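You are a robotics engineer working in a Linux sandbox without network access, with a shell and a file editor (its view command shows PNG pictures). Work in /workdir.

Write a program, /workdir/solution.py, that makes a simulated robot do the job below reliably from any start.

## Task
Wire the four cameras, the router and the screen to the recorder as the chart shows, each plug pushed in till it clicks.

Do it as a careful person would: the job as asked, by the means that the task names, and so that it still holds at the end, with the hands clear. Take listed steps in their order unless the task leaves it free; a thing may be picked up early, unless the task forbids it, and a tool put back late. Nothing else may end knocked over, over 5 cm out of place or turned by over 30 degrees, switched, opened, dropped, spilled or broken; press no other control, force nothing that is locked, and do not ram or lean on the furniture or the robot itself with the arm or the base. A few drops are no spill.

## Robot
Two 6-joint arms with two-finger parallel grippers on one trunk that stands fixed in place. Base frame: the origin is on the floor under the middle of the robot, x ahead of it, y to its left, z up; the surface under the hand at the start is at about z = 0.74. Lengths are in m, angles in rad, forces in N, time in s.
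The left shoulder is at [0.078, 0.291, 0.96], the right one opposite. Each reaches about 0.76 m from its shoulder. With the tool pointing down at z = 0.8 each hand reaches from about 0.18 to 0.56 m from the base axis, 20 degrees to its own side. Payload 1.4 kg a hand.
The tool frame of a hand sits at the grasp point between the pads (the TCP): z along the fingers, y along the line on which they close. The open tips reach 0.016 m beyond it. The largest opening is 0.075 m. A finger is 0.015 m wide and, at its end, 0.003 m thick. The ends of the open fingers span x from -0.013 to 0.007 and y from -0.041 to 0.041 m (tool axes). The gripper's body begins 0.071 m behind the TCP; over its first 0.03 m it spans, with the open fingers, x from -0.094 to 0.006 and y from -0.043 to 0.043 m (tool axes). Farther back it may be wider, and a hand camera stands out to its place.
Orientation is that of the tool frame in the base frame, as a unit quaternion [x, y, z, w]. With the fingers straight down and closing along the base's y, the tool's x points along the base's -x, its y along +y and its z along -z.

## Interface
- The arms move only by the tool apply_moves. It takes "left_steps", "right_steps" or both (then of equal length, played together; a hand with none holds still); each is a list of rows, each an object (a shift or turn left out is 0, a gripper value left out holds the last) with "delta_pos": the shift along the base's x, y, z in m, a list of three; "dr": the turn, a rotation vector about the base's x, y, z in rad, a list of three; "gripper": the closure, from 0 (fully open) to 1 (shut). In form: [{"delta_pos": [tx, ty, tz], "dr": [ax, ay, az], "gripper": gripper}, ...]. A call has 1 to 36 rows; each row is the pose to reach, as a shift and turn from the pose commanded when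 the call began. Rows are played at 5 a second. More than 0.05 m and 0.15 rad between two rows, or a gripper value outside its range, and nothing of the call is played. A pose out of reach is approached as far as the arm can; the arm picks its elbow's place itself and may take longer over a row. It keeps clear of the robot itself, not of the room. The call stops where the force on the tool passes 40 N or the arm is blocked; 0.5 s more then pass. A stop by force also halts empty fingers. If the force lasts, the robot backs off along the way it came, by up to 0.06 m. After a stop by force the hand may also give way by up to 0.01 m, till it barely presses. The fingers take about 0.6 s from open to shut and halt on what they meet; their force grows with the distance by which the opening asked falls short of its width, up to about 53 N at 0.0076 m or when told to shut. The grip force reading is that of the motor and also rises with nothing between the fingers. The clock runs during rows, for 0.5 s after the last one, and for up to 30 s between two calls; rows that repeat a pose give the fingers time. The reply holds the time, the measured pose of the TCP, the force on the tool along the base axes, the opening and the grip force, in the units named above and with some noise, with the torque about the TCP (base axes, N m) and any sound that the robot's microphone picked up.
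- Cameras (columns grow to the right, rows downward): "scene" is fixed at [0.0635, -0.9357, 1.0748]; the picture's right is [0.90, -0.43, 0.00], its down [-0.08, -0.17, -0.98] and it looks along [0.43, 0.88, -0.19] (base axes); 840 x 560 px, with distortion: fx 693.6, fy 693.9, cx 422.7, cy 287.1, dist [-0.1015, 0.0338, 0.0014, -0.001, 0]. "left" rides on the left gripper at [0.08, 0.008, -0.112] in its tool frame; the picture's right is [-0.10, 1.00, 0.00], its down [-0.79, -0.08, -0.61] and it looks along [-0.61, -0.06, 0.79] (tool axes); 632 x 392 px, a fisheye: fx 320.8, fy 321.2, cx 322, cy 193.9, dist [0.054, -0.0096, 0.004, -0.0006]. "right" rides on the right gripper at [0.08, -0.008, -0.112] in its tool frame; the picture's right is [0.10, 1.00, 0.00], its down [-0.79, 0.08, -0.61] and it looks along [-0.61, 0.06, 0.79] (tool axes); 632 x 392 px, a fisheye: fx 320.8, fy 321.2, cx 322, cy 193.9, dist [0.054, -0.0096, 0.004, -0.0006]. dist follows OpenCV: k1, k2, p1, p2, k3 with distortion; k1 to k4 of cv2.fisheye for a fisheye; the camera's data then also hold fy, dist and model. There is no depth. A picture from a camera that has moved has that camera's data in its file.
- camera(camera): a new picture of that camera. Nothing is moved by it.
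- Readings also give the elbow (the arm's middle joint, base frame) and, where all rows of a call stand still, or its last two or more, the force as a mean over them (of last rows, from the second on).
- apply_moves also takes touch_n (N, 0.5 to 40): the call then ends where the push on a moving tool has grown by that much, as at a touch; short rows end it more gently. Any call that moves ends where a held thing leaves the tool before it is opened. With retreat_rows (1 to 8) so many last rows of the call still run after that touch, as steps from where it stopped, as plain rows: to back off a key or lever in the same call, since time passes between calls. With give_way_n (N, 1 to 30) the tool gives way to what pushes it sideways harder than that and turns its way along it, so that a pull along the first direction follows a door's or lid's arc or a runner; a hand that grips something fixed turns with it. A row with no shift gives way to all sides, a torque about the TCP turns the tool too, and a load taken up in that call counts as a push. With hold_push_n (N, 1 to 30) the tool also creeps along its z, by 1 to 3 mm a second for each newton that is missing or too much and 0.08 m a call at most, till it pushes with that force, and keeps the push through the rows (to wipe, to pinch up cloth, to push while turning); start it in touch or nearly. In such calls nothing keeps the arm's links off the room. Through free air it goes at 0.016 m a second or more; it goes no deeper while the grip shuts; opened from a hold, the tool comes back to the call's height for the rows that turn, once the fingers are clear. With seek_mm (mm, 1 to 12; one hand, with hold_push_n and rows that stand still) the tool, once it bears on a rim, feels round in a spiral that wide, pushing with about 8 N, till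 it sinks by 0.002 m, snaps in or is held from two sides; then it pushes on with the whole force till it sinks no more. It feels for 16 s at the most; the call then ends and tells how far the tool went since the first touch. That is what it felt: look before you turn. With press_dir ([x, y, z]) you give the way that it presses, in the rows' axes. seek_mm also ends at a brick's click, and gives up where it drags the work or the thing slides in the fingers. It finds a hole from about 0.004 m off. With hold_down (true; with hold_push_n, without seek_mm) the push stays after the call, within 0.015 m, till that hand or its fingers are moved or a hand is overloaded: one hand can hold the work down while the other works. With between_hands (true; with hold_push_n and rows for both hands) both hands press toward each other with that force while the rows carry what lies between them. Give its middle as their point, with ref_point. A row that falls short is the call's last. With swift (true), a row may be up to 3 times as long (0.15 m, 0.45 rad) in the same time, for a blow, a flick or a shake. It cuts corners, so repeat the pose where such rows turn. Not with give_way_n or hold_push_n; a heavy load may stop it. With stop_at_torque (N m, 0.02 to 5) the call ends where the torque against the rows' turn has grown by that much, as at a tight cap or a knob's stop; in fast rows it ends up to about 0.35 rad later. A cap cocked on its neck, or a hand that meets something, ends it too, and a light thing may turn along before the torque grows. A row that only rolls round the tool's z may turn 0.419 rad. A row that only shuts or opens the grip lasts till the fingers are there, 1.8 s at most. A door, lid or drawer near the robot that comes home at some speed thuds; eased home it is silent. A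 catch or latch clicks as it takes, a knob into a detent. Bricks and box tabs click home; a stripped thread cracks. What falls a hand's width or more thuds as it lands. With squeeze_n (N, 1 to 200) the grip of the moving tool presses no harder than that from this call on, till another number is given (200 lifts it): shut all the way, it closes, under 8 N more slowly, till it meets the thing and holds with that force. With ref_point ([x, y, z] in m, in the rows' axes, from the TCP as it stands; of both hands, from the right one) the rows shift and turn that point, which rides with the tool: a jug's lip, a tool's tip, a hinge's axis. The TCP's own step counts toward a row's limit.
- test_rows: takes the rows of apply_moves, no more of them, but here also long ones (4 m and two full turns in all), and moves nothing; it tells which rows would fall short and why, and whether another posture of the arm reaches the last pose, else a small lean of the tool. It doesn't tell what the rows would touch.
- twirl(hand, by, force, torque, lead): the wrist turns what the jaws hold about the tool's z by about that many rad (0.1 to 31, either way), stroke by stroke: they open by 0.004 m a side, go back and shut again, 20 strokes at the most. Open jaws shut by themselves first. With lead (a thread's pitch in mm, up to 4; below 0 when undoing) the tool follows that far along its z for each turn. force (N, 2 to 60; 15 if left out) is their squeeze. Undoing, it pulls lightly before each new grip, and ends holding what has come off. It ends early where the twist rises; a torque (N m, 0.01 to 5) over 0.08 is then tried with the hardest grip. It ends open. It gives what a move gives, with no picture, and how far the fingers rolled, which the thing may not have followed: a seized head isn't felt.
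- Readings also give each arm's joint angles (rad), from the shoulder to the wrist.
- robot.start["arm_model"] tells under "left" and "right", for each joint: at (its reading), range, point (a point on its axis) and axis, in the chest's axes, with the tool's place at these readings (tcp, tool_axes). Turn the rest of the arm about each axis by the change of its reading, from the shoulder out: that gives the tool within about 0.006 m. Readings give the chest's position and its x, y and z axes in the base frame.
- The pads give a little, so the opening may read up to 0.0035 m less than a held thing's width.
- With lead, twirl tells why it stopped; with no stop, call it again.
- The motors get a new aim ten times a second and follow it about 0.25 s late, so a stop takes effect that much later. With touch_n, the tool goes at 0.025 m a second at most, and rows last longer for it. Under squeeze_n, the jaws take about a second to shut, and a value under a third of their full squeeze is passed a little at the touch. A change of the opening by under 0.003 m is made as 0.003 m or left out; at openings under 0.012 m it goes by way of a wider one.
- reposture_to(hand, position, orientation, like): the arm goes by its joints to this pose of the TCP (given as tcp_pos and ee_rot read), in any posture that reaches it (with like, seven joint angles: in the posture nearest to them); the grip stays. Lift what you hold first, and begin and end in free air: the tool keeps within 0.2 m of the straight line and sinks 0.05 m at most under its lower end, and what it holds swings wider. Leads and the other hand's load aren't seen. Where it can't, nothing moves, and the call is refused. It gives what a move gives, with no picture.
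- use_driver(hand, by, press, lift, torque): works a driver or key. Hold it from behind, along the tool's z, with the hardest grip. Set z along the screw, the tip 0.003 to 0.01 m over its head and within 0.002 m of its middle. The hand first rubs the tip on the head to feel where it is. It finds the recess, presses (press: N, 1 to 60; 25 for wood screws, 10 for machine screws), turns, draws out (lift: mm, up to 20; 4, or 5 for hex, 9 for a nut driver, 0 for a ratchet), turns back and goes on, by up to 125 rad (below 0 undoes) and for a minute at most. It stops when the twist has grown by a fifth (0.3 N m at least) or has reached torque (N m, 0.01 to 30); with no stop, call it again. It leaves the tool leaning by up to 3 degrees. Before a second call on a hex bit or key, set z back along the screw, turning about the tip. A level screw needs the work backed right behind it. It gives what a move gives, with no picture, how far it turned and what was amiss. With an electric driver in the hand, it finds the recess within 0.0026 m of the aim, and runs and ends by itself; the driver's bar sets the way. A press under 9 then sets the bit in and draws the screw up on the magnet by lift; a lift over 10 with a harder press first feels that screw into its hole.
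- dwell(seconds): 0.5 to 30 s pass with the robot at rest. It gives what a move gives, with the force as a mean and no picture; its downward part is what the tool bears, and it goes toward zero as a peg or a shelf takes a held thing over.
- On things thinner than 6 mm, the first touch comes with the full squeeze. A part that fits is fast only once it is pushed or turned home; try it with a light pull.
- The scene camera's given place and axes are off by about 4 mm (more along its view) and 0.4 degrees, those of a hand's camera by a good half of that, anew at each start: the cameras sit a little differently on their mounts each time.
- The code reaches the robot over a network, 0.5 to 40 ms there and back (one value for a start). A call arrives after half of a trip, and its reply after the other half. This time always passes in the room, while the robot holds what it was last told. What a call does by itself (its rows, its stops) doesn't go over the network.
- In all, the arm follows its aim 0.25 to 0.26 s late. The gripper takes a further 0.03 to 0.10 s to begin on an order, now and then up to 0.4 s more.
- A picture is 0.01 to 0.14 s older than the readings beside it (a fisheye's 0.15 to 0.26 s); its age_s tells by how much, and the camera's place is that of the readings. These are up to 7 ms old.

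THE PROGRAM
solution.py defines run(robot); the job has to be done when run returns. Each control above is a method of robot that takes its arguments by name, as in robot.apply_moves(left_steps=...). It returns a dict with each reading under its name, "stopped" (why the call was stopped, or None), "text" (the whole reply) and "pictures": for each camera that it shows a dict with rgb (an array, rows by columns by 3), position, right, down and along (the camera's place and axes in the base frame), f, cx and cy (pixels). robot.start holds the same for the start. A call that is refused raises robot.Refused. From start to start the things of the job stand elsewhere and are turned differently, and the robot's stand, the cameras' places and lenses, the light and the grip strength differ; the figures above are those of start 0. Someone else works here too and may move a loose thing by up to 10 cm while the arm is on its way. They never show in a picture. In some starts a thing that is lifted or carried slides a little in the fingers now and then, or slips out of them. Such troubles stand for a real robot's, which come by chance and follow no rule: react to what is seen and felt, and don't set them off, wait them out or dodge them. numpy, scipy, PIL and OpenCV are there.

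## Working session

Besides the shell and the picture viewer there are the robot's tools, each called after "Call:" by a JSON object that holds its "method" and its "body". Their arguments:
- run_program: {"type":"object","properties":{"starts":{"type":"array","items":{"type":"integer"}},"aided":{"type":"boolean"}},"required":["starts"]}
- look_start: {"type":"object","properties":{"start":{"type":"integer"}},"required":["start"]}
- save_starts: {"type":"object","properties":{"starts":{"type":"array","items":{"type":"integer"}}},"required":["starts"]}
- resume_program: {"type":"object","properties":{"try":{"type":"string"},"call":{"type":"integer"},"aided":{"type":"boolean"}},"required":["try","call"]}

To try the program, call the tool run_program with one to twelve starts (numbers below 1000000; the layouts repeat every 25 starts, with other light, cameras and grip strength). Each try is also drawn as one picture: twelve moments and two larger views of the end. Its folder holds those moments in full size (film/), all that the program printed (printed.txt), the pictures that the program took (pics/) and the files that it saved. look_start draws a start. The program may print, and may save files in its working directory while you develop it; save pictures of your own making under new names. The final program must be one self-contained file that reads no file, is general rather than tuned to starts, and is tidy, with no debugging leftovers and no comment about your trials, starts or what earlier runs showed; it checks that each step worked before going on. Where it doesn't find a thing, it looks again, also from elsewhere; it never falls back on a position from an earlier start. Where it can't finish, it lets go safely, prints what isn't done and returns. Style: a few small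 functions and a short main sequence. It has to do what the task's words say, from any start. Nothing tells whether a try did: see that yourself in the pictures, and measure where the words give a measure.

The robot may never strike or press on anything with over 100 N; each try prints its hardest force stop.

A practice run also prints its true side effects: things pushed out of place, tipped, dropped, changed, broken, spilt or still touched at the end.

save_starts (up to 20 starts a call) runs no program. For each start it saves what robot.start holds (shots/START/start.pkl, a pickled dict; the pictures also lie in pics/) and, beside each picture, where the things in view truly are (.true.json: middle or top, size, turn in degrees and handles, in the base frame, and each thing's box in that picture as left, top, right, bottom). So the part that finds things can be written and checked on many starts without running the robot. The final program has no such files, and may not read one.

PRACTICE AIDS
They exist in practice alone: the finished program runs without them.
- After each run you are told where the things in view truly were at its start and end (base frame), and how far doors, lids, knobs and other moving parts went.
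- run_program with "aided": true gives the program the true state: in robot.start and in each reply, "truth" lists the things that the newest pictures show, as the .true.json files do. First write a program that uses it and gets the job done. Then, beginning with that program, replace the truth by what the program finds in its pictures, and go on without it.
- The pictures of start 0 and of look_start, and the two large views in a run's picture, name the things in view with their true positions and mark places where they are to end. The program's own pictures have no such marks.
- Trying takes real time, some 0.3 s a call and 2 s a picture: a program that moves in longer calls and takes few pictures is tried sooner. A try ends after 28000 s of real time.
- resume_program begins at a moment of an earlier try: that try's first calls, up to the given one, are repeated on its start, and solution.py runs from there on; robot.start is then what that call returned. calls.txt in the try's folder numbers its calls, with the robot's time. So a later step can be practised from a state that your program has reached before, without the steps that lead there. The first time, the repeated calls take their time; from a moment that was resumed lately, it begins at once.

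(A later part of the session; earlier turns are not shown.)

```bash
cd /workdir && cat src/45_held.py src/50_arm.py
```

```text
# ---------------------------------------------------------------- a plug between the fingers
# Poses in this part are in the frame of the hand's own camera, where a held plug stands still.

REAR_EDGES = ["top", "bottom", "left", "right", "boot"]


@lru_cache(None)
def edges_from_behind(shape):
    """The edges of a held plug that its own hand's camera sees: for each, points and their normals."""
    x, y, z = shape.half
    across, up = np.linspace(-y + .0025, y - .0025, 14), np.linspace(-z + .002, z - .002, 10)
    along = np.linspace(-x + .004, x - .002, 12)
    rim = np.array([(0, np.sin(a), np.cos(a)) for a in np.linspace(-1.6, 1.6, 14)])
    edges = dict(top=([(-x + .0014, a, z - .0001) for a in across], (0, 0, 1)),
                 bottom=([(-x + .0008, a, -z + .0003) for a in 1.15 * across if abs(a) > .004], (0, 0, -1)),
                 left=([(-x + .002, y, a) for a in up], (0, 1, 0)),
                 right=([(-x + .002, -y, a) for a in up], (0, -1, 0)),
                 boot=(rim * shape.boot[1] - (x, 0, 0), rim),
                 left_flank=([(a, y, z - .002) for a in along], (0, 1, 0)),
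                 right_flank=([(a, -y, z - .002) for a in along], (0, -1, 0)),
                 front=([(x - .0014, a, z - .0001) for a in across], (0, 0, 1)),
                 tip=([(x + shape.nose, .8 * a, shape.nose_top) for a in across], (0, 0, 1)))
    return {name: (np.array(points), np.broadcast_to(normals, np.shape(points)))
            for name, (points, normals) in edges.items()}


def edge_pixels(view, plug, edge):
    """Where an edge lies in the picture, and the way out across it."""
    at = view.pixels(plug(edge[0]), Pose())
    return at, unit(view.pixels(plug(edge[0] + 1e-4 * edge[1]), Pose()) - at)


def edge_strength(views, plug, edge, shifts):
    """From 0 to 1, how plainly all views show one even edge there, for each shift of it in the picture."""
    at, out = edge_pixels(views[0], plug, edge)
    at = at + shifts[:, None]
    steps = np.array([sample(view.shades, at + out) - sample(view.shades, at - out) for view in views])
    steps = np.linalg.norm(np.median(steps, axis=2), axis=2)
    strengths = steps / (steps + .2)
    return (strengths.mean(axis=0) + strengths.min(axis=0)) / 2


def colour_share(views, colour, pixels, shifts):
    return np.mean([sample(likeness(view, colour), pixels + shifts[:, None]) for view in views], axis=(0, 2))


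def colour_drop(views, colour, plug, edge, shifts):
    """How much more of the colour lies just inside an edge than just outside it."""
    at, out = edge_pixels(views[0], plug, edge)
    return colour_share(views, colour, at - 3 * out, shifts) - colour_share(views, colour, at + 3 * out, shifts)


def rear_fits(views, colour, plug, reach):
    """For shifts of a held plug up the picture: the best move, that move in pixels and how well the rear fits."""
    shape = shape_of(colour)
    edges, rear = edges_from_behind(shape), plug((-shape.half[0], 0, 0))
    ups, asides = np.arange(-reach, reach, .0003), np.arange(-.0036, .0037, .0004)
    moves = np.array(list(product(ups, asides))) @ [unit(np.cross(rear, plug.R[:, 1])), plug.R[:, 1]]
    shifts = views[0].pixels(rear + moves, Pose()) - views[0].pixels(rear, Pose())
    face = [(-shape.half[0], a * (shape.half[1] - .002), b) for a in (-1, 1) for b in np.linspace(-.0045, .0045, 5)]
    score = .7 * np.mean([edge_strength(views, plug, edges[name], shifts) for name in REAR_EDGES], axis=0) \
        + .15 * colour_share(views, colour, views[0].pixels(plug(face), Pose()), shifts) \
        + .15 * colour_drop(views, colour, plug, edges["bottom"], shifts)
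    best = score.reshape(len(ups), -1).argmax(axis=1) + len(asides) * np.arange(len(ups))
    return moves[best], shifts[best], score[best]


def front_edges(shape, plug):
    """The body's front edge and, where it stands out beyond that, the end of the nose."""
    eye = plug.inverse().p
    slope = (eye[2] - shape.half[2]) / (shape.half[0] - eye[0])
    return ["front", "tip"] if shape.nose * slope - shape.half[2] + shape.nose_top > .0012 else ["front"]


def front_fits(views, colour, plug, shifts):
    edges = edges_from_behind(shape_of(colour))
    strengths = [edge_strength(views, plug, edges[name], shifts) for name in front_edges(shape_of(colour), plug)]
    return .85 * np.mean(strengths, axis=0) + .15 * colour_drop(views, colour, plug, edges["front"], shifts)


def tipped(plug, shape, pitch, yaw=0.):
    """A plug turned nose down, and to the left, about its rear face."""
    rear = Pose((-shape.half[0], 0, 0))
    return plug * rear * Pose(R=turn([0, pitch, yaw])) * rear.inverse()


def refine_held(views, colour, plug):
    """Fit the edges of a held plug finely; between the pads it can only shift and pitch."""
    names = REAR_EDGES + ["left_flank", "right_flank"] + front_edges(shape_of(colour), plug)
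    prior = np.diag(np.array((.0001, .002, .002, .004, .1, .004)) ** -2.)
    offsets = np.arange(-1.5, 1.6, .25)
    found = []
    for view, name in product(views, names):
        edge = edges_from_behind(shape_of(colour))[name]
        at, out = edge_pixels(view, plug, edge)
        line = sample(view.smooth, at[:, None] + np.arange(-2, 2.1, .25)[:, None] * out[:, None])
        steps = np.linalg.norm(line[:, 4:] - line[:, :-4], axis=2)
        best = steps.argmax(axis=1)
        good = (best > 0) & (best < len(offsets) - 1) & (steps.max(axis=1) > 6)
        found.append(np.c_[edge[0], at + offsets[best][:, None] * out, out][good])
    points, pixels, out = np.split(np.vstack(found), (3, 5), axis=1)

    def misfit(step):
        return ((views[0].pixels(plug.nudged(step)(points), Pose()) - pixels) * out).sum(axis=1) / .5

    return plug.nudged(robust_fit(misfit, np.zeros(6), prior)[0]) if len(points) else plug


def see_held(views, colour, expected):
    """The pose of a held plug, and from 0 to 1 how plainly the views show it."""
    shape = shape_of(colour)
    moves, shifts, rear = rear_fits(views, colour, expected, .012)
    eye = expected.inverse().p - (-shape.half[0], 0, shape.half[2])
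    pitches = np.arange(-.6, max(np.arctan2(eye[2], -eye[0]) - .07, 0), .01)
    front = np.array([front_fits(views, colour, tipped(expected, shape, pitch), shifts) for pitch in pitches])
    score = rear + .6 * front - .035 * np.log1p((pitches[:, None] / .08) ** 2)
    i, j = np.unravel_index(score.argmax(), score.shape)
    plug = tipped(expected, shape, pitches[i]).shifted(*moves[j])
    return refine_held(views, colour, plug), min(rear[j], front[i, j])


# ---------------------------------------------------------------- moving an arm

class Setback(Exception):
    """A step did not work; the plug has to be looked for anew."""


def fell_short(reply):
    return bool(reply.get("stopped")) or "out of reach" in reply.get("text", "")


class Arm:
    """One arm, moved by true poses in the bench frame."""

    STIFFNESS = np.array([80, 80, 80, 10, 10, 10])         # N m for each rad that a motor lags its aim
    GIVE = np.array([.11, .11, .11, .022, .04, .02])       # how far a link yields for each rad of that lag
    SWAY = .021                                            # the same of the stand, for the wrist's lag
    BACKLASH = np.array([.002, 0, 0, 0, .001, .001])
    LAG = np.array([.0065, .017, .009, .002, .008, .008])  # how far friction holds a moving link back
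    TRIM = np.array([.012, .015, .015, .03, .03, .03])     # the most that one move corrects the aim by
    MOST_LAG = .47                                         # beyond this the arm counts as blocked

    def __init__(self, robot, side):
        self.robot, self.side = robot, side
        self.sign = 1 if side == "left" else -1
        self.model = ArmModel(robot.start, side)
        self.aim = self.motors = self.model.q
        self.slack = np.zeros(6)
        self.clicks = 0
        self.read(robot.start)

    def read(self, reply):
        motors = np.array(reply[self.side + "_joint angles"])[JOINTS]
        position, J = slopes(lambda angles: self.model.read_tool(angles).p, motors)
        motors += J.T @ np.linalg.solve(J @ J.T + .02 * np.eye(3), reply[self.side + "_tcp_pos"] - position)
        if fell_short(reply):
            self.aim = motors
        self.slack = np.clip(self.slack + motors - self.motors, -self.BACKLASH, self.BACKLASH)
        lag = self.aim - motors
        self.model.moved_to(motors - self.slack - self.GIVE * lag, -self.SWAY * lag[3])
        self.motors, self.opening, self.squeeze = motors, reply[self.side + "_width"], reply[self.side + "_grasp_force"]
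        self.clicks += any(sound in str(reply.get("heard")) for sound in ("snap", "click"))

    @property
    def tool(self):
        return self.model.tool(self.model.q)

    def leeway(self, tool):
        return self.model.leeway(self.model.solve(tool))

    def angles(self, tool):
        """The joint angles for a pose near the present one."""
        q = self.model.solve(tool, self.model.q)
        if q is None:
            raise Setback("the arm does not reach")
        return q

    def aloft(self, tool):
        """The nearest pose above and before this one from which the hand can travel freely."""
        tool = Pose((min(tool.p[0], -.08), tool.p[1], max(tool.p[2], .085)), tool.R)
        tool = tool.shifted(x=-max(0, tool(hand_points(WIDE_OPEN))[:, 0].max() + .005))
        balls = self.model.BALLS
        before, above = ((self.model.bench() * tool)(balls[:, :3])[:, ::2] - self.model.STAND_EDGE).T
        reach = (balls[:, 3] + .015) ** 2 - np.maximum(before, 0) ** 2
        return tool.shifted(z=np.max(np.sqrt(abs(reach)) - above, where=reach > 0, initial=0))

    def picture(self):
        picture = self.robot.camera(camera=self.side)["pictures"][self.side]
        return View(picture, self.model.camera(), self.model.mount(), self.opening)

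    def look(self):
        view = self.picture()
        self.model.learn(view)
        return view

    def rows(self, a, b):
        """Poses from one set of joint angles to another, each no farther from the last than a row may be."""
        end = self.model.read_tool(b)
        step = self.model.read_tool(a).step_to(end)
        if np.linalg.norm(step[:3]) < .049 and np.linalg.norm(step[3:]) < .145:
            return [end]
        return self.rows(a, (a + b) / 2) + self.rows((a + b) / 2, b)

    def play(self, aims, opening=None):
        """Send the motors through these joint angles; tell whether nothing stopped them."""
        poses = [self.model.read_tool(self.aim)]
        for a, b in zip([self.aim] + aims, aims):
            poses += self.rows(a, b)
        grip = {} if opening is None else {"gripper": float(np.clip(1 - opening / WIDE_OPEN, 0, 1))}
        for first in range(0, len(poses) - 1, 36):
            start, *later = poses[first:first + 37]
            rows = [{"delta_pos": (pose.p - start.p).tolist(), "dr": turn_vector(pose.R @ start.R.T).tolist(), **grip}
                    for pose in later]
            reply = self.robot.apply_moves(**{self.side + "_steps": rows})
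            if fell_short(reply):
                break
        self.aim = aims[-1]
        self.read(reply)
        return not fell_short(reply)

    def set_fingers(self, opening):
        self.play([self.aim] * 3, opening)

    def aims_for(self, angles):
        """Aims that lead the joints through these angles by as much as friction holds them back."""
        side, aims = np.clip((self.aim - self.model.q) / self.LAG, -1, 1), []
        for a, b in zip([self.model.q] + angles, angles):
            side = np.clip(side + (b - a) / .0015, -1, 1)
            aims.append(b + side * self.LAG)
        return aims

    def follow(self, angles, opening=None, free=True):
        """Go through these joint angles; what is left over after a move in free air corrects the next."""
        arrived = self.play(self.aims_for(angles + angles[-1:]), opening)
        if arrived and free:
            self.aim = self.aim + .8 * np.clip(self.model.q - angles[-1], -self.TRIM, self.TRIM)
        return arrived

    def glide(self, angles, opening=None, free=True):
        """Go from the first of these joint angles through the others, easing into the last."""
        end, before = angles[-1], angles[-2:][0]
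        return self.follow(angles[1:-1] + [end + share * (before - end) for share in (.4, .1, 0)], opening, free)

    def trace(self, q, path, stride=.035):
        """Joint angles from q along straight lines through these poses, and whether they get to the last."""
        angles, last = [q], self.model.tool(q)
        for goal in path:
            step = last.step_to(goal)
            count = int(max(np.linalg.norm(step[:3]) / stride, np.linalg.norm(step[3:]) / .11) + .95)
            for share in np.linspace(0, 1, max(count, goal is path[-1]) + 1)[1:]:
                q = self.model.solve(last.nudged(step * share), angles[-1])
                if self.model.leeway(q) > .02:
                    angles.append(q)
            last = goal
        return angles, q is angles[-1]

    def move(self, *path, stride=.035, free=True):
        """Go through these poses in straight lines, as far as the arm can; tell whether it got there."""
        angles, reached = self.trace(self.model.q, path, stride)
        return self.glide(angles, free=free) and reached

    def route(self, path):
        """Joint angles that lead over everything on the table to the path's first pose and along it, or None."""
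        model, start, end = self.model, self.aloft(self.tool), self.aloft(path[0])
        up, over = (Pose((*low.p[:2], high.p[2]), low.R) for low, high in ((self.tool, start), (path[0], end)))
        there = model.solve(end)
        if model.leeway(there) < .03:
            return None
        (leaving, _), (arriving, reached) = self.trace(model.q, (up, start)), self.trace(there, (over, *path))
        count = int(max(abs(there - leaving[-1]).max() / .12, np.linalg.norm(end.p - start.p) / .035))
        crossing = [model.solve(self.aloft(model.tool(q)), q) for q in np.linspace(leaving[-1], there, count + 2)[1:-1]]
        angles = leaving + [q for q in crossing if model.leeway(q) > .02] + arriving
        return [a for a, b in zip(angles, angles[1:]) if abs(a - b).max() > .001] + angles[-1:] if reached else None

    def creep(self, goal, run_up):
        """Come to a pose finely: every joint ends on a slow, steady turn."""
        q = self.angles(goal)
        run = q - self.angles(goal.shifted(*run_up))
        run = np.copysign(np.maximum(abs(run), .016), run)
        self.follow([q - share * run for share in np.r_[1, np.linspace(1, 0, 8)]])

    def strain(self, point):
        """How far the aims have to lead for this point of the tool to push along x with one newton."""
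        lag = slopes(lambda q: self.model.tool(q)(point), self.model.q)[1][0] / self.STIFFNESS
        return lag * (1 + self.GIVE) - self.SWAY * lag[3] * np.eye(6)[1]

    def push(self, poses, point, first, last):
        """Go through these poses, pushing along x at this point with a force that runs from first to last."""
        strain = self.strain(point)
        forces = np.minimum(np.linspace(first, last, len(poses) + 1)[1:], self.MOST_LAG / abs(strain).max())
        aims = self.aims_for([self.angles(pose) for pose in poses])
        return self.play([aim + force * strain for aim, force in zip(aims, forces)])


# ---------------------------------------------------------------- keeping clear

# Boxes (lowest and highest corner) round the devices, the cameras' heads, the screen, the aerials and the chart.
FIXTURES = [((0, -.43, 0), (.3, .41, .075)), ((.013, .26, 0), (.3, .395, .165)), ((.013, -.415, 0), (.3, -.28, .165)),
            ((.043, -.275, 0), (.3, -.14, .182)), ((.057, .165, 0), (.3, .24, .133)), ((.128, -.43, 0), (.3, .41, .45))]


@lru_cache(None)
def hand_points(opening):
    """Points all over the fingers, the gripper's body and its camera, in the tool frame."""
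    points = list(product(np.linspace(-.094, .006, 7), np.linspace(-.043, .043, 7), (-.071, -.101)))
    points += product((-.075, -.045, -.015), (-.03, 0, .03), (-.13, -.16, -.2))
    points += product((.068, .085, .1), (-.022, 0, .022), (-.102, -.118, -.134))
    for z in np.linspace(.016, -.064, 11):
        front = np.interp(-z, (-.016, 0, .035, .057), (-.004, -.013, -.048, -.094))
        thickness = np.interp(-z, (-.016, .056), (.003, .026))
        for share, side, outer in product(np.linspace(0, 1, 6), (-1, 1), (0, 1)):
            y = side * (opening / 2 + outer * thickness * (1 - .6 * share))
            points.append((.006 + share * (front - .006), y, z))
    return np.array(points)


class Cell:
    """Both arms, the sockets that they have filled or begun to fill, and where the loose plugs were last seen."""

    def __init__(self, robot):
        self.arms = [Arm(robot, side) for side in ("left", "right")]
        self.busy = None
        self.filled, self.begun = set(), set()
        self.setbacks = Counter()
        self.last_seen = {}
        self.views = []

    def clearance(self, tool, opening):
        """The least distance from the hand to the devices and to the plugs in them."""
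        plugs = [((-.042, SOCKET_Y[name] - .01, .038), (0, SOCKET_Y[name] + .01, .052)) for name in self.filled]
        boxes = np.array(FIXTURES + plugs)
        points = tool(hand_points(round(opening, 3)))[:, None]
        return np.maximum(boxes[:, 0] - points, points - boxes[:, 1]).max(axis=2).min()

    def travel(self, arm, *path, opening=None):
        """Bring a hand to the path's first pose and along it; tell whether it got there."""
        angles = arm.route(path)
        if angles and self.busy is not arm:
            self.park()
            self.busy = arm
        return bool(angles) and arm.glide(angles, opening)

    def look_from(self, arm, pose, opening=WIDE_OPEN):
        """Add the view from this pose to the present views; tell whether the hand got there."""
        arrived = self.travel(arm, arm.aloft(pose), opening=opening)
        if arrived:
            self.views.append(arm.look())
        return arrived

    def park(self):
        """Take the arm that has been working out of the other's way."""
        if self.busy:
            any(self.travel(self.busy, parked(self.busy)) for _ in range(3))
        self.busy = None


def parked(arm):
    """A pose where a hand is clear of everything."""
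    return arm.model.bench().inverse() * tool_pose((.3, arm.sign * .42, .97), arm.sign * .3, .2)


def find_devices(cell, arm):
    """Let an arm find the row of devices and learn its own errors; tell whether it did."""
    for x, y, tilt in ((.31, .16, .7), (.28, .1, .8), (.33, .22, .6), (.26, .2, .9)):
        arm.move(arm.model.bench().inverse() * tool_pose((x, arm.sign * y - .05, .93), 0, tilt))
        if arm.model.find_bench(arm.picture()):
            cell.busy = arm
            for x, y, yaw, tilt in ((-.14, .1, -.8, .6), (-.2, .05, 0, .3), (-.14, .22, .5, .6)):
                cell.look_from(arm, tool_pose((x, arm.sign * y, .13), arm.sign * yaw, tilt))
            cell.park()
            return True
    return False
```

```bash
cd /workdir && cat src/60_pick.py src/70_insert.py
```

```text
# ---------------------------------------------------------------- finding and taking a plug

def survey(cell, colour, socket):
    """Look over the table, from one place after another, till the loose plugs of the lead are seen."""
    wanted = len(set(CHART[colour]) - cell.filled)
    likely = cell.last_seen.get(colour, np.array([-.15, np.copysign(.1, SOCKET_Y[socket])]))
    spots = sorted(product((-.17, -.23, -.29), (-.3, -.18, -.06, .06, .18, .3)),
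                   key=lambda spot: np.linalg.norm((spot - likely + (.06, 0)) * (2, 1)))
    sightings, cell.views, skip = [], [], cell.setbacks[socket] % 4
    for x, y in spots[skip:] + spots[:skip]:
        arm = cell.arms[bool(y + SOCKET_Y[socket] / 3 + .1 * (cell.busy.sign if cell.busy else 0) < 0)]
        if cell.look_from(arm, tool_pose((x, y, .14), 0, .3)):
            sightings = distinct(sightings + spot_plugs(cell.views[-1], colour))
        if sum(s.quality > .7 for s in sightings) >= wanted or (sightings and len(cell.views) > 3):
            break
    if not sightings:
        raise Setback("no loose plug is in sight")
    return sightings[:wanted]


def plug_for(socket, colour, sightings):
    """Of a lead's loose plugs, the one that reaches this socket without looping the lead."""
    forward = sum(s.pose.R[:, 0] for s in sightings)
    from_right = sorted(sightings, key=lambda s: np.cross(forward, s.pose.p)[2])
    return from_right[-1] if socket == max(CHART[colour], key=SOCKET_Y.get) else from_right[0]


def clutter(views, points):
    """For points on the table, how surely a lead lies there; a half where no view tells."""
    result = np.full(np.shape(points)[:-1], .5)
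    for view in views:
        pixels = view.pixels(points)
        leads = np.max([sample(likeness(view, colour), pixels) for colour in CHART], axis=0)
        result = np.where(sample(view.clear, pixels) > .5, leads, result)
    return result


def at_socket(socket, colour, depth):
    """The pose of a plug whose nose is this deep in the socket."""
    shape = shape_of(colour)
    return Pose((depth - shape.nose - shape.half[0], SOCKET_Y[socket], SOCKET_Z))


PAD = np.array([0, 0, .012])  # the spot between the fingertips that holds a plug's middle
BEST_TILT = .76


def grip_on(yaw=0., tilt=BEST_TILT):
    """The tool in the frame of the place that it grips."""
    return tool_pose((0, 0, 0), yaw, tilt) * Pose(-PAD)


def can_plug_in(cell, arm, grip, colour, socket, margin):
    """Whether this arm, with its tool placed so on the plug, can bring the plug home."""
    along, _, above = grip(PAD)
    if not (abs(along) < .0075 and above < .0045 and grip.R[0, 2] > .3 and grip.R[1, 1] > 0):
        return False
    home, before = (at_socket(socket, colour, depth) * grip for depth in (shape_of(colour).nose, -.05))
    return cell.clearance(home, .026) > margin and min(arm.leeway(home), arm.leeway(arm.aloft(before))) > .1


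def arm_for(cell, colour, socket):
    """The arm that reaches this socket; of two, the one that is at work."""
    return max(cell.arms, key=lambda arm: (can_plug_in(cell, arm, grip_on(), colour, socket, 0), arm is cell.busy))


@dataclass
class Grasp:
    arm: Arm
    grip: Pose
    opening: float
    lean: float = 0.      # roll and yaw of the hand against the lying plug, to keep off the devices;
    twist: float = 0.     # the plug comes round to the fingers as they shut
    place: Pose = Pose()  # where they shut, in the plug's frame
    direct: bool = False  # whether the plug can go from this grasp into its socket

    def tool(self, plug, above=0.):
        """The tool at the lying plug, or this far back along its way in."""
        leaning = plug * self.place * level((0, 0, 0), self.twist) * Pose(R=turn([self.lean, 0, 0]))
        tool, up = leaning * self.grip, leaning.R[:, 2]
        sunk = max(0, -tool(hand_points(round(self.opening, 3)))[:, 2].min())
        return tool.shifted(*(above + sunk / up[2]) * up)


def finger_clutter(sighting, place, width, opening):
    """How much lies where the fingertips would come down and close."""
    across = np.arange(width / 2 + .004, opening / 2 + .006, .0015)
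    spots = [(x, side * y, -.003 - place.p[2]) for x in np.linspace(-.008, .008, 9) for y in across for side in (-1, 1)]
    return clutter([sighting.view], (sighting.lying * place)(spots)).sum() / 100


def places_to_grip(sighting, colour, setbacks):
    """Cost, place and opening for grips on the plug's body, and on its cord to pull it into the open."""
    body, shunned = 2 * shape_of(colour).half[1], 10 * (setbacks % 3 == 2)
    places = [((along / .008) ** 2 + 40 * (.018 - gap) + shunned, Pose((along, 0, 0)), body, body + gap)
              for along in (0, -.004, .004, -.009, .009) for gap in (.018, .012, .008)]
    places += [(2 + 15 * np.linalg.norm(place.p), place, .007, .022) for place in cord_places(sighting, colour)]
    return [(cost + 8 * finger_clutter(sighting, place, width, opening), place, opening)
            for cost, place, width, opening in places]


def grasps(cell, sighting, colour, socket):
    """Ways to take the plug, with their costs; after setbacks chance has a say, so that others get their turn."""
    setbacks = cell.setbacks[socket]
    chance, spread = np.random.default_rng(setbacks), min(.3 * setbacks, 1.5)
    stances = [(4 * abs(lean) + 2 * abs(twist) + chance.uniform(0, spread), lean, twist)
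               for lean, twist in product((0, -.15, .15, -.35, .35), (0, -.15, .15, -.3, .3))]
    for cost, place, opening in places_to_grip(sighting, colour, setbacks):
        cost += chance.uniform(0, spread)
        for arm, yaw, tilt in product(cell.arms, (0, np.pi), (BEST_TILT, .62, .5, .4, .2, 0, -.3)):
            grip = grip_on(yaw, tilt)
            direct = can_plug_in(cell, arm, place * grip, colour, socket, .004)
            effort = 2 * (BEST_TILT - tilt) if direct else 5 + 2 * abs(tilt - .25) + yaw / 4
            for awkward, lean, twist in stances[::1 if place.p[0] > -.02 else 5]:
                yield (cost + effort + awkward + .3 * (arm is not cell.busy),
                       Grasp(arm, grip, opening + .01 * abs(twist), lean, twist, place, direct))


def best_grasp(cell, sighting, colour, socket):
    """The plainest way to take the plug for which there is room and reach."""
    plug, best, least, hopeless = sighting.lying, None, np.inf, set()
    for cost, grasp in sorted(grasps(cell, sighting, colour, socket), key=lambda pair: pair[0]):
        arm, kind = grasp.arm, (grasp.arm, grasp.grip.R.tobytes(), grasp.lean, grasp.twist, round(grasp.place.p[0] / .02))
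        if cost > least or kind in hopeless:
            continue
        room = min(cell.clearance(grasp.tool(plug, above), grasp.opening) for above in (0, .03, .06))
        leeway = min(arm.leeway(grasp.tool(plug)), arm.leeway(arm.aloft(grasp.tool(plug)))) if room > .003 else 1
        cost += 8 * max(0, .2 - leeway) + 100 * max(0, .007 - room)
        if room < -.008 or leeway < .06:
            hopeless.add(kind)
        elif room > .003 and cost < least:
            best, least = grasp, cost
    if best is None:
        raise Setback("no hand can get at the plug")
    return best


def look_closely(cell, grasp, sighting, colour):
    """See the plug again from right above it."""
    plug = sighting.lying
    above = tool_pose((*plug.p[:2], .09), tool_yaw(grasp.tool(plug)), .25)
    if not any(cell.look_from(grasp.arm, pose, .06) for pose in (above, grasp.tool(plug))):
        raise Setback("the way to the plug is barred")
    again = [s for s in spot_plugs(cell.views[-1], colour, plug.p) if np.linalg.norm(s.pose.p - plug.p) < .018]
    return (again + [sighting])[0]


def set_down(grasp, plug):
    """Lower the hand round the plug till the fingertips just touch the table."""
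    arm, plug = grasp.arm, plug.shifted(z=-.003)
    goal = grasp.tool(plug, -.001)
    arm.move(grasp.tool(plug, .012), goal, stride=.005, free=False)
    miss = goal.p - arm.tool.p
    if np.linalg.norm(miss) > .002:
        arm.move(goal.shifted(*np.clip(miss, -.003, .003)), free=False)


def take(cell, sighting, colour, socket):
    """Grip the plug and lift it."""
    sighting = look_closely(cell, best_grasp(cell, sighting, colour, socket), sighting, colour)
    grasp = best_grasp(cell, sighting, colour, socket)
    arm, plug = grasp.arm, sighting.lying
    if not cell.travel(arm, grasp.tool(plug, .06), grasp.tool(plug, .025), opening=grasp.opening):
        raise Setback("the way to the plug is barred")
    view = arm.look()
    spine = view.pixels((plug * grasp.place)([(x, 0, 0) for x in np.linspace(-.012, .012, 9)]))
    if grasp.place.p[0] > -.02 and sample(likeness(view, colour), spine).mean() < .2:
        raise Setback("the plug is not where it was seen")
    refined, found = fit_plug([sighting.view, view], colour, plug, (.004, .004, .002, .04, .04, .1), (5, 3, 2))
    plug = level(refined.p, refined.heading) if found > .45 else plug
    set_down(grasp, plug)
    between = Pose(arm.tool.inverse()(plug(grasp.place.p)) * (1, 0, 1), grasp.grip.R.T)
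    arm.set_fingers(0)
    if not .001 < arm.opening < 2 * shape_of(colour).half[1] + .003:
        raise Setback("the fingers did not close on the plug alone")
    arm.move(grasp.tool(plug, .04), stride=.015)
    return Held(arm, colour, between * grasp.place.inverse(), plug, grasp.direct)


class Held:
    """A plug between the fingers, and where it sits there."""

    def __init__(self, arm, colour, in_tool, taken_from, direct):
        self.arm, self.colour, self.shape = arm, colour, shape_of(colour)
        self.taken_from, self.direct = taken_from, direct
        self.in_camera = self.as_gripped = arm.model.mount().inverse() * in_tool
        self.views = []

    @property
    def grip(self):
        return (self.arm.model.mount() * self.in_camera).inverse()

    @property
    def nose(self):
        """The tip of the nose in the tool frame."""
        return self.grip.inverse()((self.shape.half[0] + self.shape.nose, 0, 0))

    def gripped(self):
        return self.arm.squeeze > 15 and .0095 < self.arm.opening < 2 * self.shape.half[1] + .003

    def check(self):
        if not self.gripped():
            raise Setback("the plug slipped out of the fingers")

    def on_edge(self):
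        return self.gripped() and self.arm.opening < 2 * self.shape.half[2] + .0005

    def measure(self):
        """See where the plug sits in the fingers; tell whether it sits well and was seen well."""
        plug, plainness = see_held(self.views, self.colour, self.as_gripped)
        if plainness > .35:
            self.in_camera = plug
        return plainness > .35 and -.25 < self.as_gripped.step_to(plug)[4] < .14

    def move_on(self, length):
        """Take the plug to sit this much farther forward, on the same line of sight."""
        sight_line = unit(self.in_camera.p)
        shift = sight_line * length / (sight_line @ self.in_camera.R[:, 0])
        self.as_gripped = self.as_gripped.shifted(*shift)
        self.in_camera = refine_held(self.views, self.colour, self.in_camera.shifted(*shift))

    def slip(self, view):
        """How far the plug's rear has moved in the fingers since it was measured."""
        moves, _, scores = rear_fits([view], self.colour, self.in_camera, .009)
        return moves[(scores - .06 * (np.linalg.norm(moves, axis=1) > .002)).argmax()]


def places_to_lay(cell, held, taker):
    """Poses for a plug, best first: on bare table, near where it lay, and handy for the arm that takes it next."""
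    was, bench = held.taken_from, taker.model.bench()
    shoulder = complex(*bench.inverse()(taker.model.points[0])[:2])
    x, y, yaw = np.array(list(product(np.arange(-.25, -.075, .012), np.arange(-.25, .251, .0125), np.arange(-3, 3.1, .3)))).T
    place = x + 1j * y
    footprint = np.array([a + 1j * b for a in np.arange(-.024, .025, .006) for b in np.arange(-.024, .025, .004)])
    spots = flat(place[:, None] + np.outer(np.exp(1j * yaw), footprint), .003)
    along, across, _ = np.moveaxis(was.inverse()(spots), 2, 0)
    vacated = (abs(along + .03) < .06) & (abs(across) < .015)
    cost = 10 * (clutter(cell.views, spots) * ~vacated).mean(axis=1)
    cost += 10 * abs(place - complex(*was.p[:2]) - (.02 + .04j * taker.sign) * (not held.direct))
    cost += .6 * abs(wrap(yaw - was.heading)) + 3 * np.maximum(0, abs(wrap(yaw - np.angle(place - shoulder))) - .5)
    cost += 40 * np.maximum(0, abs(y - shoulder.imag) - .31) + 40 * np.maximum(0, .35 - bench.p[0] - x)
    return (level((x[k], y[k], LYING_Z + .001), yaw[k]) for k in np.argsort(cost))


def let_go(arm):
    arm.set_fingers(arm.opening + .012)
    arm.move(arm.tool.shifted(z=.035), stride=.012)


def lay_down(cell, held, socket):
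    """Lay the plug down where it can be taken better; one that was gripped on edge is rolled flat."""
    arm, barred = held.arm, Counter()
    places = places_to_lay(cell, held, arm_for(cell, held.colour, socket))
    for plug, roll in product(places, (.9, -.9) if held.on_edge() else (0,)):
        barred[plug.heading, roll] += 1
        if barred[plug.heading, roll] > 30:
            continue
        tool = Grasp(arm, held.grip, arm.opening + .012, roll).tool(plug)
        behind = tool.shifted(*plug.R @ (-.04, 0, .025))
        if min(cell.clearance(pose, .03) for pose in (behind, tool)) > .01 and arm.leeway(tool) > .1 \
                and arm.route((behind, tool)):
            if not (cell.travel(arm, behind, tool.shifted(z=.015)) and arm.move(tool, stride=.006, free=False)):
                break
            cell.last_seen[held.colour] = plug.p[:2]
            return let_go(arm)
    raise Setback("the plug could not be laid where it should")


# ---------------------------------------------------------------- plugging in

def nose_error(held, socket):
    """Where the nose is, from the middle of the socket's mouth."""
    return held.arm.tool(held.nose) - (0, SOCKET_Y[socket], SOCKET_Z)


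def inspect(cell, held):
    """See the plug against two patches of the table; tell whether it sits well in the fingers."""
    arm, held.views = held.arm, []
    (x, y, _), yaw = arm.tool.p, tool_yaw(arm.tool)
    for z, tilt, swing in ((.085, .3, 0), (.1, .4, .25)):
        heading = yaw - np.copysign(swing, yaw)
        pose = tool_pose((min(x, -.05 - .12 * np.cos(heading)), y, z), heading, tilt)
        if not cell.travel(arm, arm.aloft(pose)):
            cell.travel(arm, arm.aloft(Pose(pose.p, arm.tool.R)))
        held.check()
        held.views.append(arm.look())
    return not held.on_edge() and held.measure()


def feed(held, socket, offset, depth, force):
    """Bring the nose straight forward to this depth, or lightly against what it meets on the way."""
    arm, error = held.arm, nose_error(held, socket)
    goals = [arm.tool.shifted(*(x, *offset) - error) for x in np.linspace(error[0], depth, 10)[1:]]
    aims = [arm.aim + arm.angles(goal) - arm.model.q for goal in goals]
    arm.play(aims + [aims[-1] + share * force * arm.strain(held.nose) for share in (.5, 1, 1)])
    held.check()


def feel_front(held, socket, aside):
    """Touch the device beside the socket, to learn how far the nose stands out; tell whether it was felt."""
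    feed(held, socket, (aside, 0), .008, 2)
    held.arm.look()
    depth = nose_error(held, socket)[0]
    held.move_on(-depth)
    return abs(depth) < .01


def line_up(held, socket, offset):
    """Bring the nose to just before the socket's mouth; tell whether the plug still sits as it did."""
    arm = held.arm
    for _ in range(4):
        arm.creep(at_socket(socket, held.colour, -.004).shifted(0, *offset) * held.grip, (-.016, 0, 0))
        held.check()
        if np.linalg.norm(held.slip(arm.look())) > .0013:
            return False
        if all(abs(nose_error(held, socket)[1:] - offset) < (.0006, .001)):
            break
    return True


def enter(held, socket, offset):
    """Feed the nose in; if too high, it slides down the front into the socket.  Tell whether it may be in."""
    feed(held, socket, offset, .01, 2)
    depth, _, height = nose_error(held, socket)
    return depth > .001 and -.004 < height < .006


def square_up(held, socket):
    """With the nose in the socket, take the plug to lie on the line from its rear face to the socket's middle."""
    held.check()
    held.in_camera = held.in_camera.shifted(*held.slip(held.arm.look()))
    pitch = nose_error(held, socket)[2] / (2 * held.shape.half[0] + held.shape.nose)
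    held.in_camera = tipped(held.in_camera, held.shape, .7 * pitch)
    return abs(pitch) < .15


def rocked(held, plug, angle):
    """Poses of the tool that rock the plug once about its nose, up and down and a little from side to side."""
    nose = Pose((held.shape.half[0] + held.shape.nose, 0, 0))
    phases = np.linspace(0, 2 * np.pi, 11 if angle else 5)[1:]
    turns = [Pose(R=turn([0, angle * np.sin(phase), angle / 2 * np.sin(2 * phase)])) for phase in phases]
    return [plug * nose * rock * nose.inverse() * held.grip for rock in turns]


def press_home(held, socket):
    """Push ever harder till the plug clicks; tell whether it did."""
    arm, clicks, force = held.arm, held.arm.clicks, 2
    for harder, rock in ((6, 0), (10, 0), (13, 0), (16, 0), (16, .03), (19, .03), (22, .04), (24, .02)):
        if arm.clicks > clicks or not square_up(held, socket):
            break
        plug = at_socket(socket, held.colour, nose_error(held, socket)[0] + .002)
        force = harder * arm.push(rocked(held, plug, rock), held.nose, force, harder)
        if not force or (force >= 10 and nose_error(held, socket)[0] < .001):
            break
    arm.push([arm.tool] * 5, held.nose, force, 0)
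    return arm.clicks > clicks and nose_error(held, socket)[0] > .005


def draw_out(held, socket):
    """Draw the nose straight back from the socket, pulling harder while it sticks."""
    arm, force = held.arm, 0
    for harder in (0, -4, -8, -12, -16):
        poses = [at_socket(socket, held.colour, depth) * held.grip
                 for depth in np.linspace(nose_error(held, socket)[0] if harder == 0 else -.014, -.014, 6)]
        arm.push(poses, held.nose, force, harder)
        force = harder
        if nose_error(held, socket)[0] < -.003:
            break
    arm.push([arm.tool] * 3, held.nose, 0, 0)
    held.check()
    if nose_error(held, socket)[0] > -.003:
        raise Setback("the plug sticks in the socket")


def leave_home(cell, arm, socket):
    """Let go of a plug that has clicked, and see that it stays."""
    let_go(arm)
    cell.begun.discard(socket)
    if arm.look().shows_empty(socket):
        raise Setback("the plug came out again")
    cell.filled.add(socket)


def plug_in(cell, held, socket):
    """Carry the plug to its socket, push it home and let go; tell whether it clicked."""
    arm, aside = held.arm, -np.copysign(.009, SOCKET_Y[socket])
    for offset in ((0, .001), (0, .0025), (0, -.0005)):
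        if not (inspect(cell, held) and can_plug_in(cell, arm, held.grip, held.colour, socket, -.001)):
            return False
        way = [at_socket(socket, held.colour, depth).shifted(y=aside) * held.grip for depth in (-.028, -.012)]
        if not cell.travel(arm, *way):
            continue
        arm.look()
        if feel_front(held, socket, aside) and line_up(held, socket, offset):
            cell.begun.add(socket)
            if enter(held, socket, offset) and press_home(held, socket):
                leave_home(cell, arm, socket)
                return True
        draw_out(held, socket)
        cell.begun.discard(socket)
    return False


def finish_begun(cell, colour, socket):
    """Grip a plug that may have been left standing in its socket, and push it home or else start afresh."""
    grasp = Grasp(arm_for(cell, colour, socket), grip_on(), .034)
    arm, plug = grasp.arm, at_socket(socket, colour, .007)
    if not cell.travel(arm, grasp.tool(plug, .025), opening=grasp.opening):
        raise Setback("the way to the socket is barred")
    arm.look()
    arm.creep(grasp.tool(plug, -.001), (0, 0, .01))
    arm.set_fingers(0)
    held = Held(arm, colour, grasp.grip.inverse(), plug.shifted(x=-.12), True)
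    if not held.gripped():
        cell.begun.discard(socket)
        raise Setback("the plug has fallen from the socket")
    if press_home(held, socket):
        return leave_home(cell, arm, socket)
    draw_out(held, socket)
    cell.begun.discard(socket)
    if not plug_in(cell, held, socket):
        lay_down(cell, held, socket)
```

```bash
cd /workdir && cat src/80_main.py; cat hooks.py tracer.py; cat ed.py
```

```text
# ---------------------------------------------------------------- the job

def release(cell):
    """After a setback, lower and let go whatever is between the fingers."""
    arm = cell.busy
    if arm and arm.squeeze > 15:
        low = Pose((*arm.tool.p[:2], .04), arm.tool.R)
        if arm.opening > .001 and arm.tool.p[2] > .07 and cell.clearance(low, .03) > .005:
            arm.move(low, stride=.015)
        let_go(arm)


def connect(cell, colour, socket):
    """Plug a loose end of the lead into this socket, laying it down and taking it anew where need be."""
    laid = False
    for _ in range(7):
        try:
            if socket in cell.begun:
                finish_begun(cell, colour, socket)
            if socket in cell.filled:
                return
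            sightings = survey(cell, colour, socket)
            if laid:
                sightings = [min(sightings, key=lambda s: np.linalg.norm(s.pose.p[:2] - cell.last_seen[colour]))]
            sighting = plug_for(socket, colour, sightings)
            cell.last_seen[colour] = sighting.pose.p[:2]
            held = take(cell, sighting, colour, socket)
            if held.direct and held.gripped() and plug_in(cell, held, socket):
                return
            lay_down(cell, held, socket)
            laid = True
        except Setback as setback:
            print(f"{colour} lead to {socket}: {setback}")
            cell.setbacks[socket] += 1
            release(cell)


def leads_in_order(cell):
    """The leads nearest to the devices come first, before others hang over them."""
    nearest = {}
    for colour in CHART:
        plugs = [s.pose.p[:2] for s in distinct([s for view in cell.views for s in spot_plugs(view, colour)])[:2]]
        nearest[colour] = max((x for x, _ in plugs), default=-.15)
        if plugs:
            cell.last_seen[colour] = plugs[0]
    return sorted(CHART, key=nearest.get, reverse=True)


def empty_sockets(cell):
    """Look along the row of devices for sockets that hold no plug."""
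    cell.views = []
    for y in (.3, .18, .06, -.06, -.18, -.3):
        cell.look_from(cell.arms[y < 0], tool_pose((-.13, y, .13), 0, .5))
    return {socket for socket in SOCKET_Y if sum(view.shows_empty(socket) for view in cell.views) > 1}


def run(robot):
    cell = Cell(robot)
    for arm in cell.arms:
        arm.move(parked(arm))
    if all(find_devices(cell, arm) for arm in cell.arms):
        leads = leads_in_order(cell)
        for _ in range(3):
            for colour in leads:
                for socket in CHART[colour]:
                    connect(cell, colour, socket)
            cell.filled -= empty_sockets(cell)
            if len(cell.filled) == len(SOCKET_Y):
                break
        cell.park()
    for socket in sorted(set(SOCKET_Y) - cell.filled):
        print(f"not done: no plug is home in {socket}")
@after(core.Arm,'look')
def _(v,arm):
    LAST[0]=v; os.makedirs('views',exist_ok=True)
    pickle.dump(dict(side=arm.side,pose=(v.pose.p,v.pose.R),mount=(v.mount.p,v.mount.R),opening=v.opening,marks=v.marks,focal=v.focal,centre=v.centre,lens=v.lens,png=cv2.imencode('.png',v.rgb)[1]),open(f'views/{R[0].n+R[0].n0:04d}.pkl','wb'))
@after(core,'find_devices')
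def _(r,cell,arm): log('devices',arm.side,r,arm.model.state[:9]*1000)
@after(core,'spot_plugs')
def _(r,v,col,near=None):
    log('spot',col,'marks',len(v.marks),[f'{s.pose.p*1000} {np.degrees(s.pose.heading):.0f} q{s.quality:.2f}' for s in r]); snap('spot_'+col,v,[(col,s.pose,'%.2f'%s.quality) for s in r])
@after(core,'best_grasp')
def _(g,cell,s,col,*a): log('grasp',g.arm.side[0],f'at {(s.pose.p[:2]*1000).round()} {np.degrees(s.pose.heading):.0f} q{s.quality:.2f}','D' if g.direct else 'IND','%.0f'%(g.place.p[0]*1000),'t%.2f'%np.arcsin(g.grip.R[0,2]),'rev'*int(g.grip.R[1,1]<0),f'l{g.lean} w{g.twist} o{g.opening*1000:.0f}','leeway %.2f room %.3f'%(g.arm.leeway(g.tool(s.lying)),cell.clearance(g.tool(s.lying),g.opening)))
FIT=[None]
@after(core,'fit_plug')
def _(r,views,col,*a,**k):
    FIT[0]=r
    if len(views)>1: log('refined',show(r[0]),'%.2f'%r[1],'marks',len(views[-1].marks)); snap('hover_'+col,views[-1],[(col,r[0],'%.2f'%r[1])],(r[0].p,(200,130)),2)
from t12 import heldim
def gs(g): return f"pad {g(PAD)*1000} tilt {np.arcsin(g.R[0,2]):.2f}"
@after(core.Held,'__init__')
def _(r,h,*a): log('shut',h.arm.opening,h.arm.squeeze,gs(h.grip),'tipz %.1f'%(1000*h.arm.tool(hand_points(.016))[:,2].min()))
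def hsnap(tag,v,col,P,t):
    cv2.imwrite(f'dbg/{R[0].n+R[0].n0:04d}_{tag}_{col}.jpg',heldim(v,col,P,[f'{R[0].n+R[0].n0} {tag}',t]),[1,92])
@after(core,'see_held')
def _(r,vs,col,E):
    d=E.step_to(r[0]); log('measure %.2f'%r[1],d[:3]*1000,np.degrees(d[3:]),gs((vs[0].mount*r[0]).inverse())); hsnap('held',vs[-1],col,r[0],'%.2f'%r[1])
@after(core.Held,'slip')
def _(r,h,v):
    log('   slip',r@h.in_camera.R*1000,'marks',len(v.marks),'nose',h.arm.tool(h.nose)*1000); hsnap('slip',v,h.colour,h.in_camera.shifted(*r),'')
@after(core.Arm,'push')
def _(r,arm,poses,point,f0,f1): log('   push',f1,'nose',arm.tool(point)*1000,'ang',np.degrees(turn_vector(arm.tool.R@poses[-1].R.T)),arm.reply[arm.side+'_ft_force'])
@after(core.Arm,'read')
def _(r,arm,reply): arm.reply=reply
@after(core,'enter')
def _(r,h,s,o): log('enter',r,o,nose_error(h,s)*1000,h.arm.reply[h.arm.side+'_ft_force'])
@after(core,'press_home')
def _(r,h,s): log('press',r,nose_error(h,s)*1000)
@after(core,'plug_in')
def _(r,cell,h,s):
    log('PLUGGED' if r else 'FAILED',s); P=at_socket(s,h.colour,h.shape.nose); snap('home_'+h.colour,LAST[0],[(h.colour,P,'')],(P.p,(100,100)),3)
@after(core,'lay_down')
def _(r,cell,h,*a): log('laid',show(h.arm.tool*h.grip.inverse()))
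@after(core.Arm,'move')
def _(r,arm,*p,**k):
    if not r: log('move failed',arm.side,show(p[-1]))
@after(core.Arm,'follow')
def _(r,arm,angles,*p,**k):
    e=arm.model.q-angles[-1]
    if abs(e).max()>.03: log('   off',(e*1000).round(),arm.reply[arm.side+'_ft_force'],'tcp',arm.tool.p*1000)
@after(core.Held,'move_on')
def _(r,h,l): log('felt %.1f'%(l*1000))
@after(core,'draw_out')
def _(r,h,s): log('drawn',r,nose_error(h,s)*1000)
@after(core,'leads_in_order')
def _(r,cell): log('order',r); cell.order=r
@after(core,'empty_sockets')
def _(r,cell): log('empty',r,{s:n for s in SOCKET_Y for n in [sum(v.shows_empty(s) for v in cell.views)] if n})
@after(core.Cell,'travel')
def _(r,cell,arm,*p,**k):
    if not r: log('travel failed',arm.side,show(p[-1]))
"""Development tracing: wraps functions of core, logs, saves overlays and resume states."""
import sys,os,pickle,time,functools,json
from dev import *
import core
LIMIT=float(open('/workdir/tmp/limit').read()); R=[None]; LAST=[None]; CELL=[None]
def log(*a): print(f'[{R[0].n+R[0].n0:4d} {R[0].t:6.1f}]',*a)
def snap(tag,view,items,box=None,scale=1):
    os.makedirs('dbg',exist_ok=True); im=overlay(view,items,scale,box); cv2.putText(im,f'{R[0].n+R[0].n0} {tag}',(3,14),0,.5,(0,255,0),1)
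    cv2.imwrite(f'dbg/{R[0].n+R[0].n0:04d}_{tag}.jpg',im,[1,92])
def after(owner,name):
    def deco(g):
        f=getattr(owner,name,None)
        if f is None: return
        @functools.wraps(f)
        def w(*a,**k):
            r=f(*a,**k)
            try: g(r,*a,**k)
            except Exception as e: print('trace error',name,repr(e))
            return r
        setattr(owner,name,w)
    return deco
exec(open('/workdir/hooks.py').read())
def save(cell,i):
    cell.views=[]
    for a in cell.arms: a.robot=None; a.reply={k:v for k,v in a.reply.items() if k!='pictures'}
    pickle.dump((cell,i),open(f'state_{R[0].moved+R[0].n0}.pkl','wb'))
    for a in cell.arms: a.robot=R[0]
def main(robot,body=None):
    sys.stdout=open('out.txt','w',buffering=1); robot=R[0]=Logged(robot); robot.n0=0; t0=time.time()
    f=core.connect; count=[0]; depth=[0]
    def connect(cell,*a,**k):
        if robot.t>LIMIT or a[1] in cell.filled: return
        CELL[0]=cell; save(cell,count[0]); log('=====',count[0],a,k,'resume at',robot.moved+robot.n0); count[0]+=1; return f(cell,*a,**k)
    core.connect=connect
    if not {'left','right'}<=set(robot.start.get('pictures',{})):
        p=open('/workdir/tmp/resume').read().split(); cell,i=pickle.load(open(p[0],'rb')); robot.n0=int(p[0].split('_')[-1][:-4]); count[0]=i
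        for a in cell.arms: a.robot=robot; a.read(robot.start)
        if body: body(cell)
        else:
            for step in [(c,s) for c in cell.order for s in CHART[c]][i:i+int(p[1]) if len(p)>1 else None]: core.connect(cell,*step)
    else: core.run(robot)
    log('END real %.0f cpu %.0f'%(time.time()-t0,time.process_time()),'missing',set(SOCKET_Y)-CELL[0].filled if CELL[0] else '?')
def edit(p,*pairs):
    s=open(p).read()
    for a,b in pairs:
        assert s.count(a)==1,(p,a,s.count(a)); s=s.replace(a,b)
    open(p,'w').write(s)
def between(p,a,b,new):
    s=open(p).read(); i=s.index(a); j=s.index(b,i) if b else len(s); open(p,'w').write(s[:i]+new+s[j:])
```

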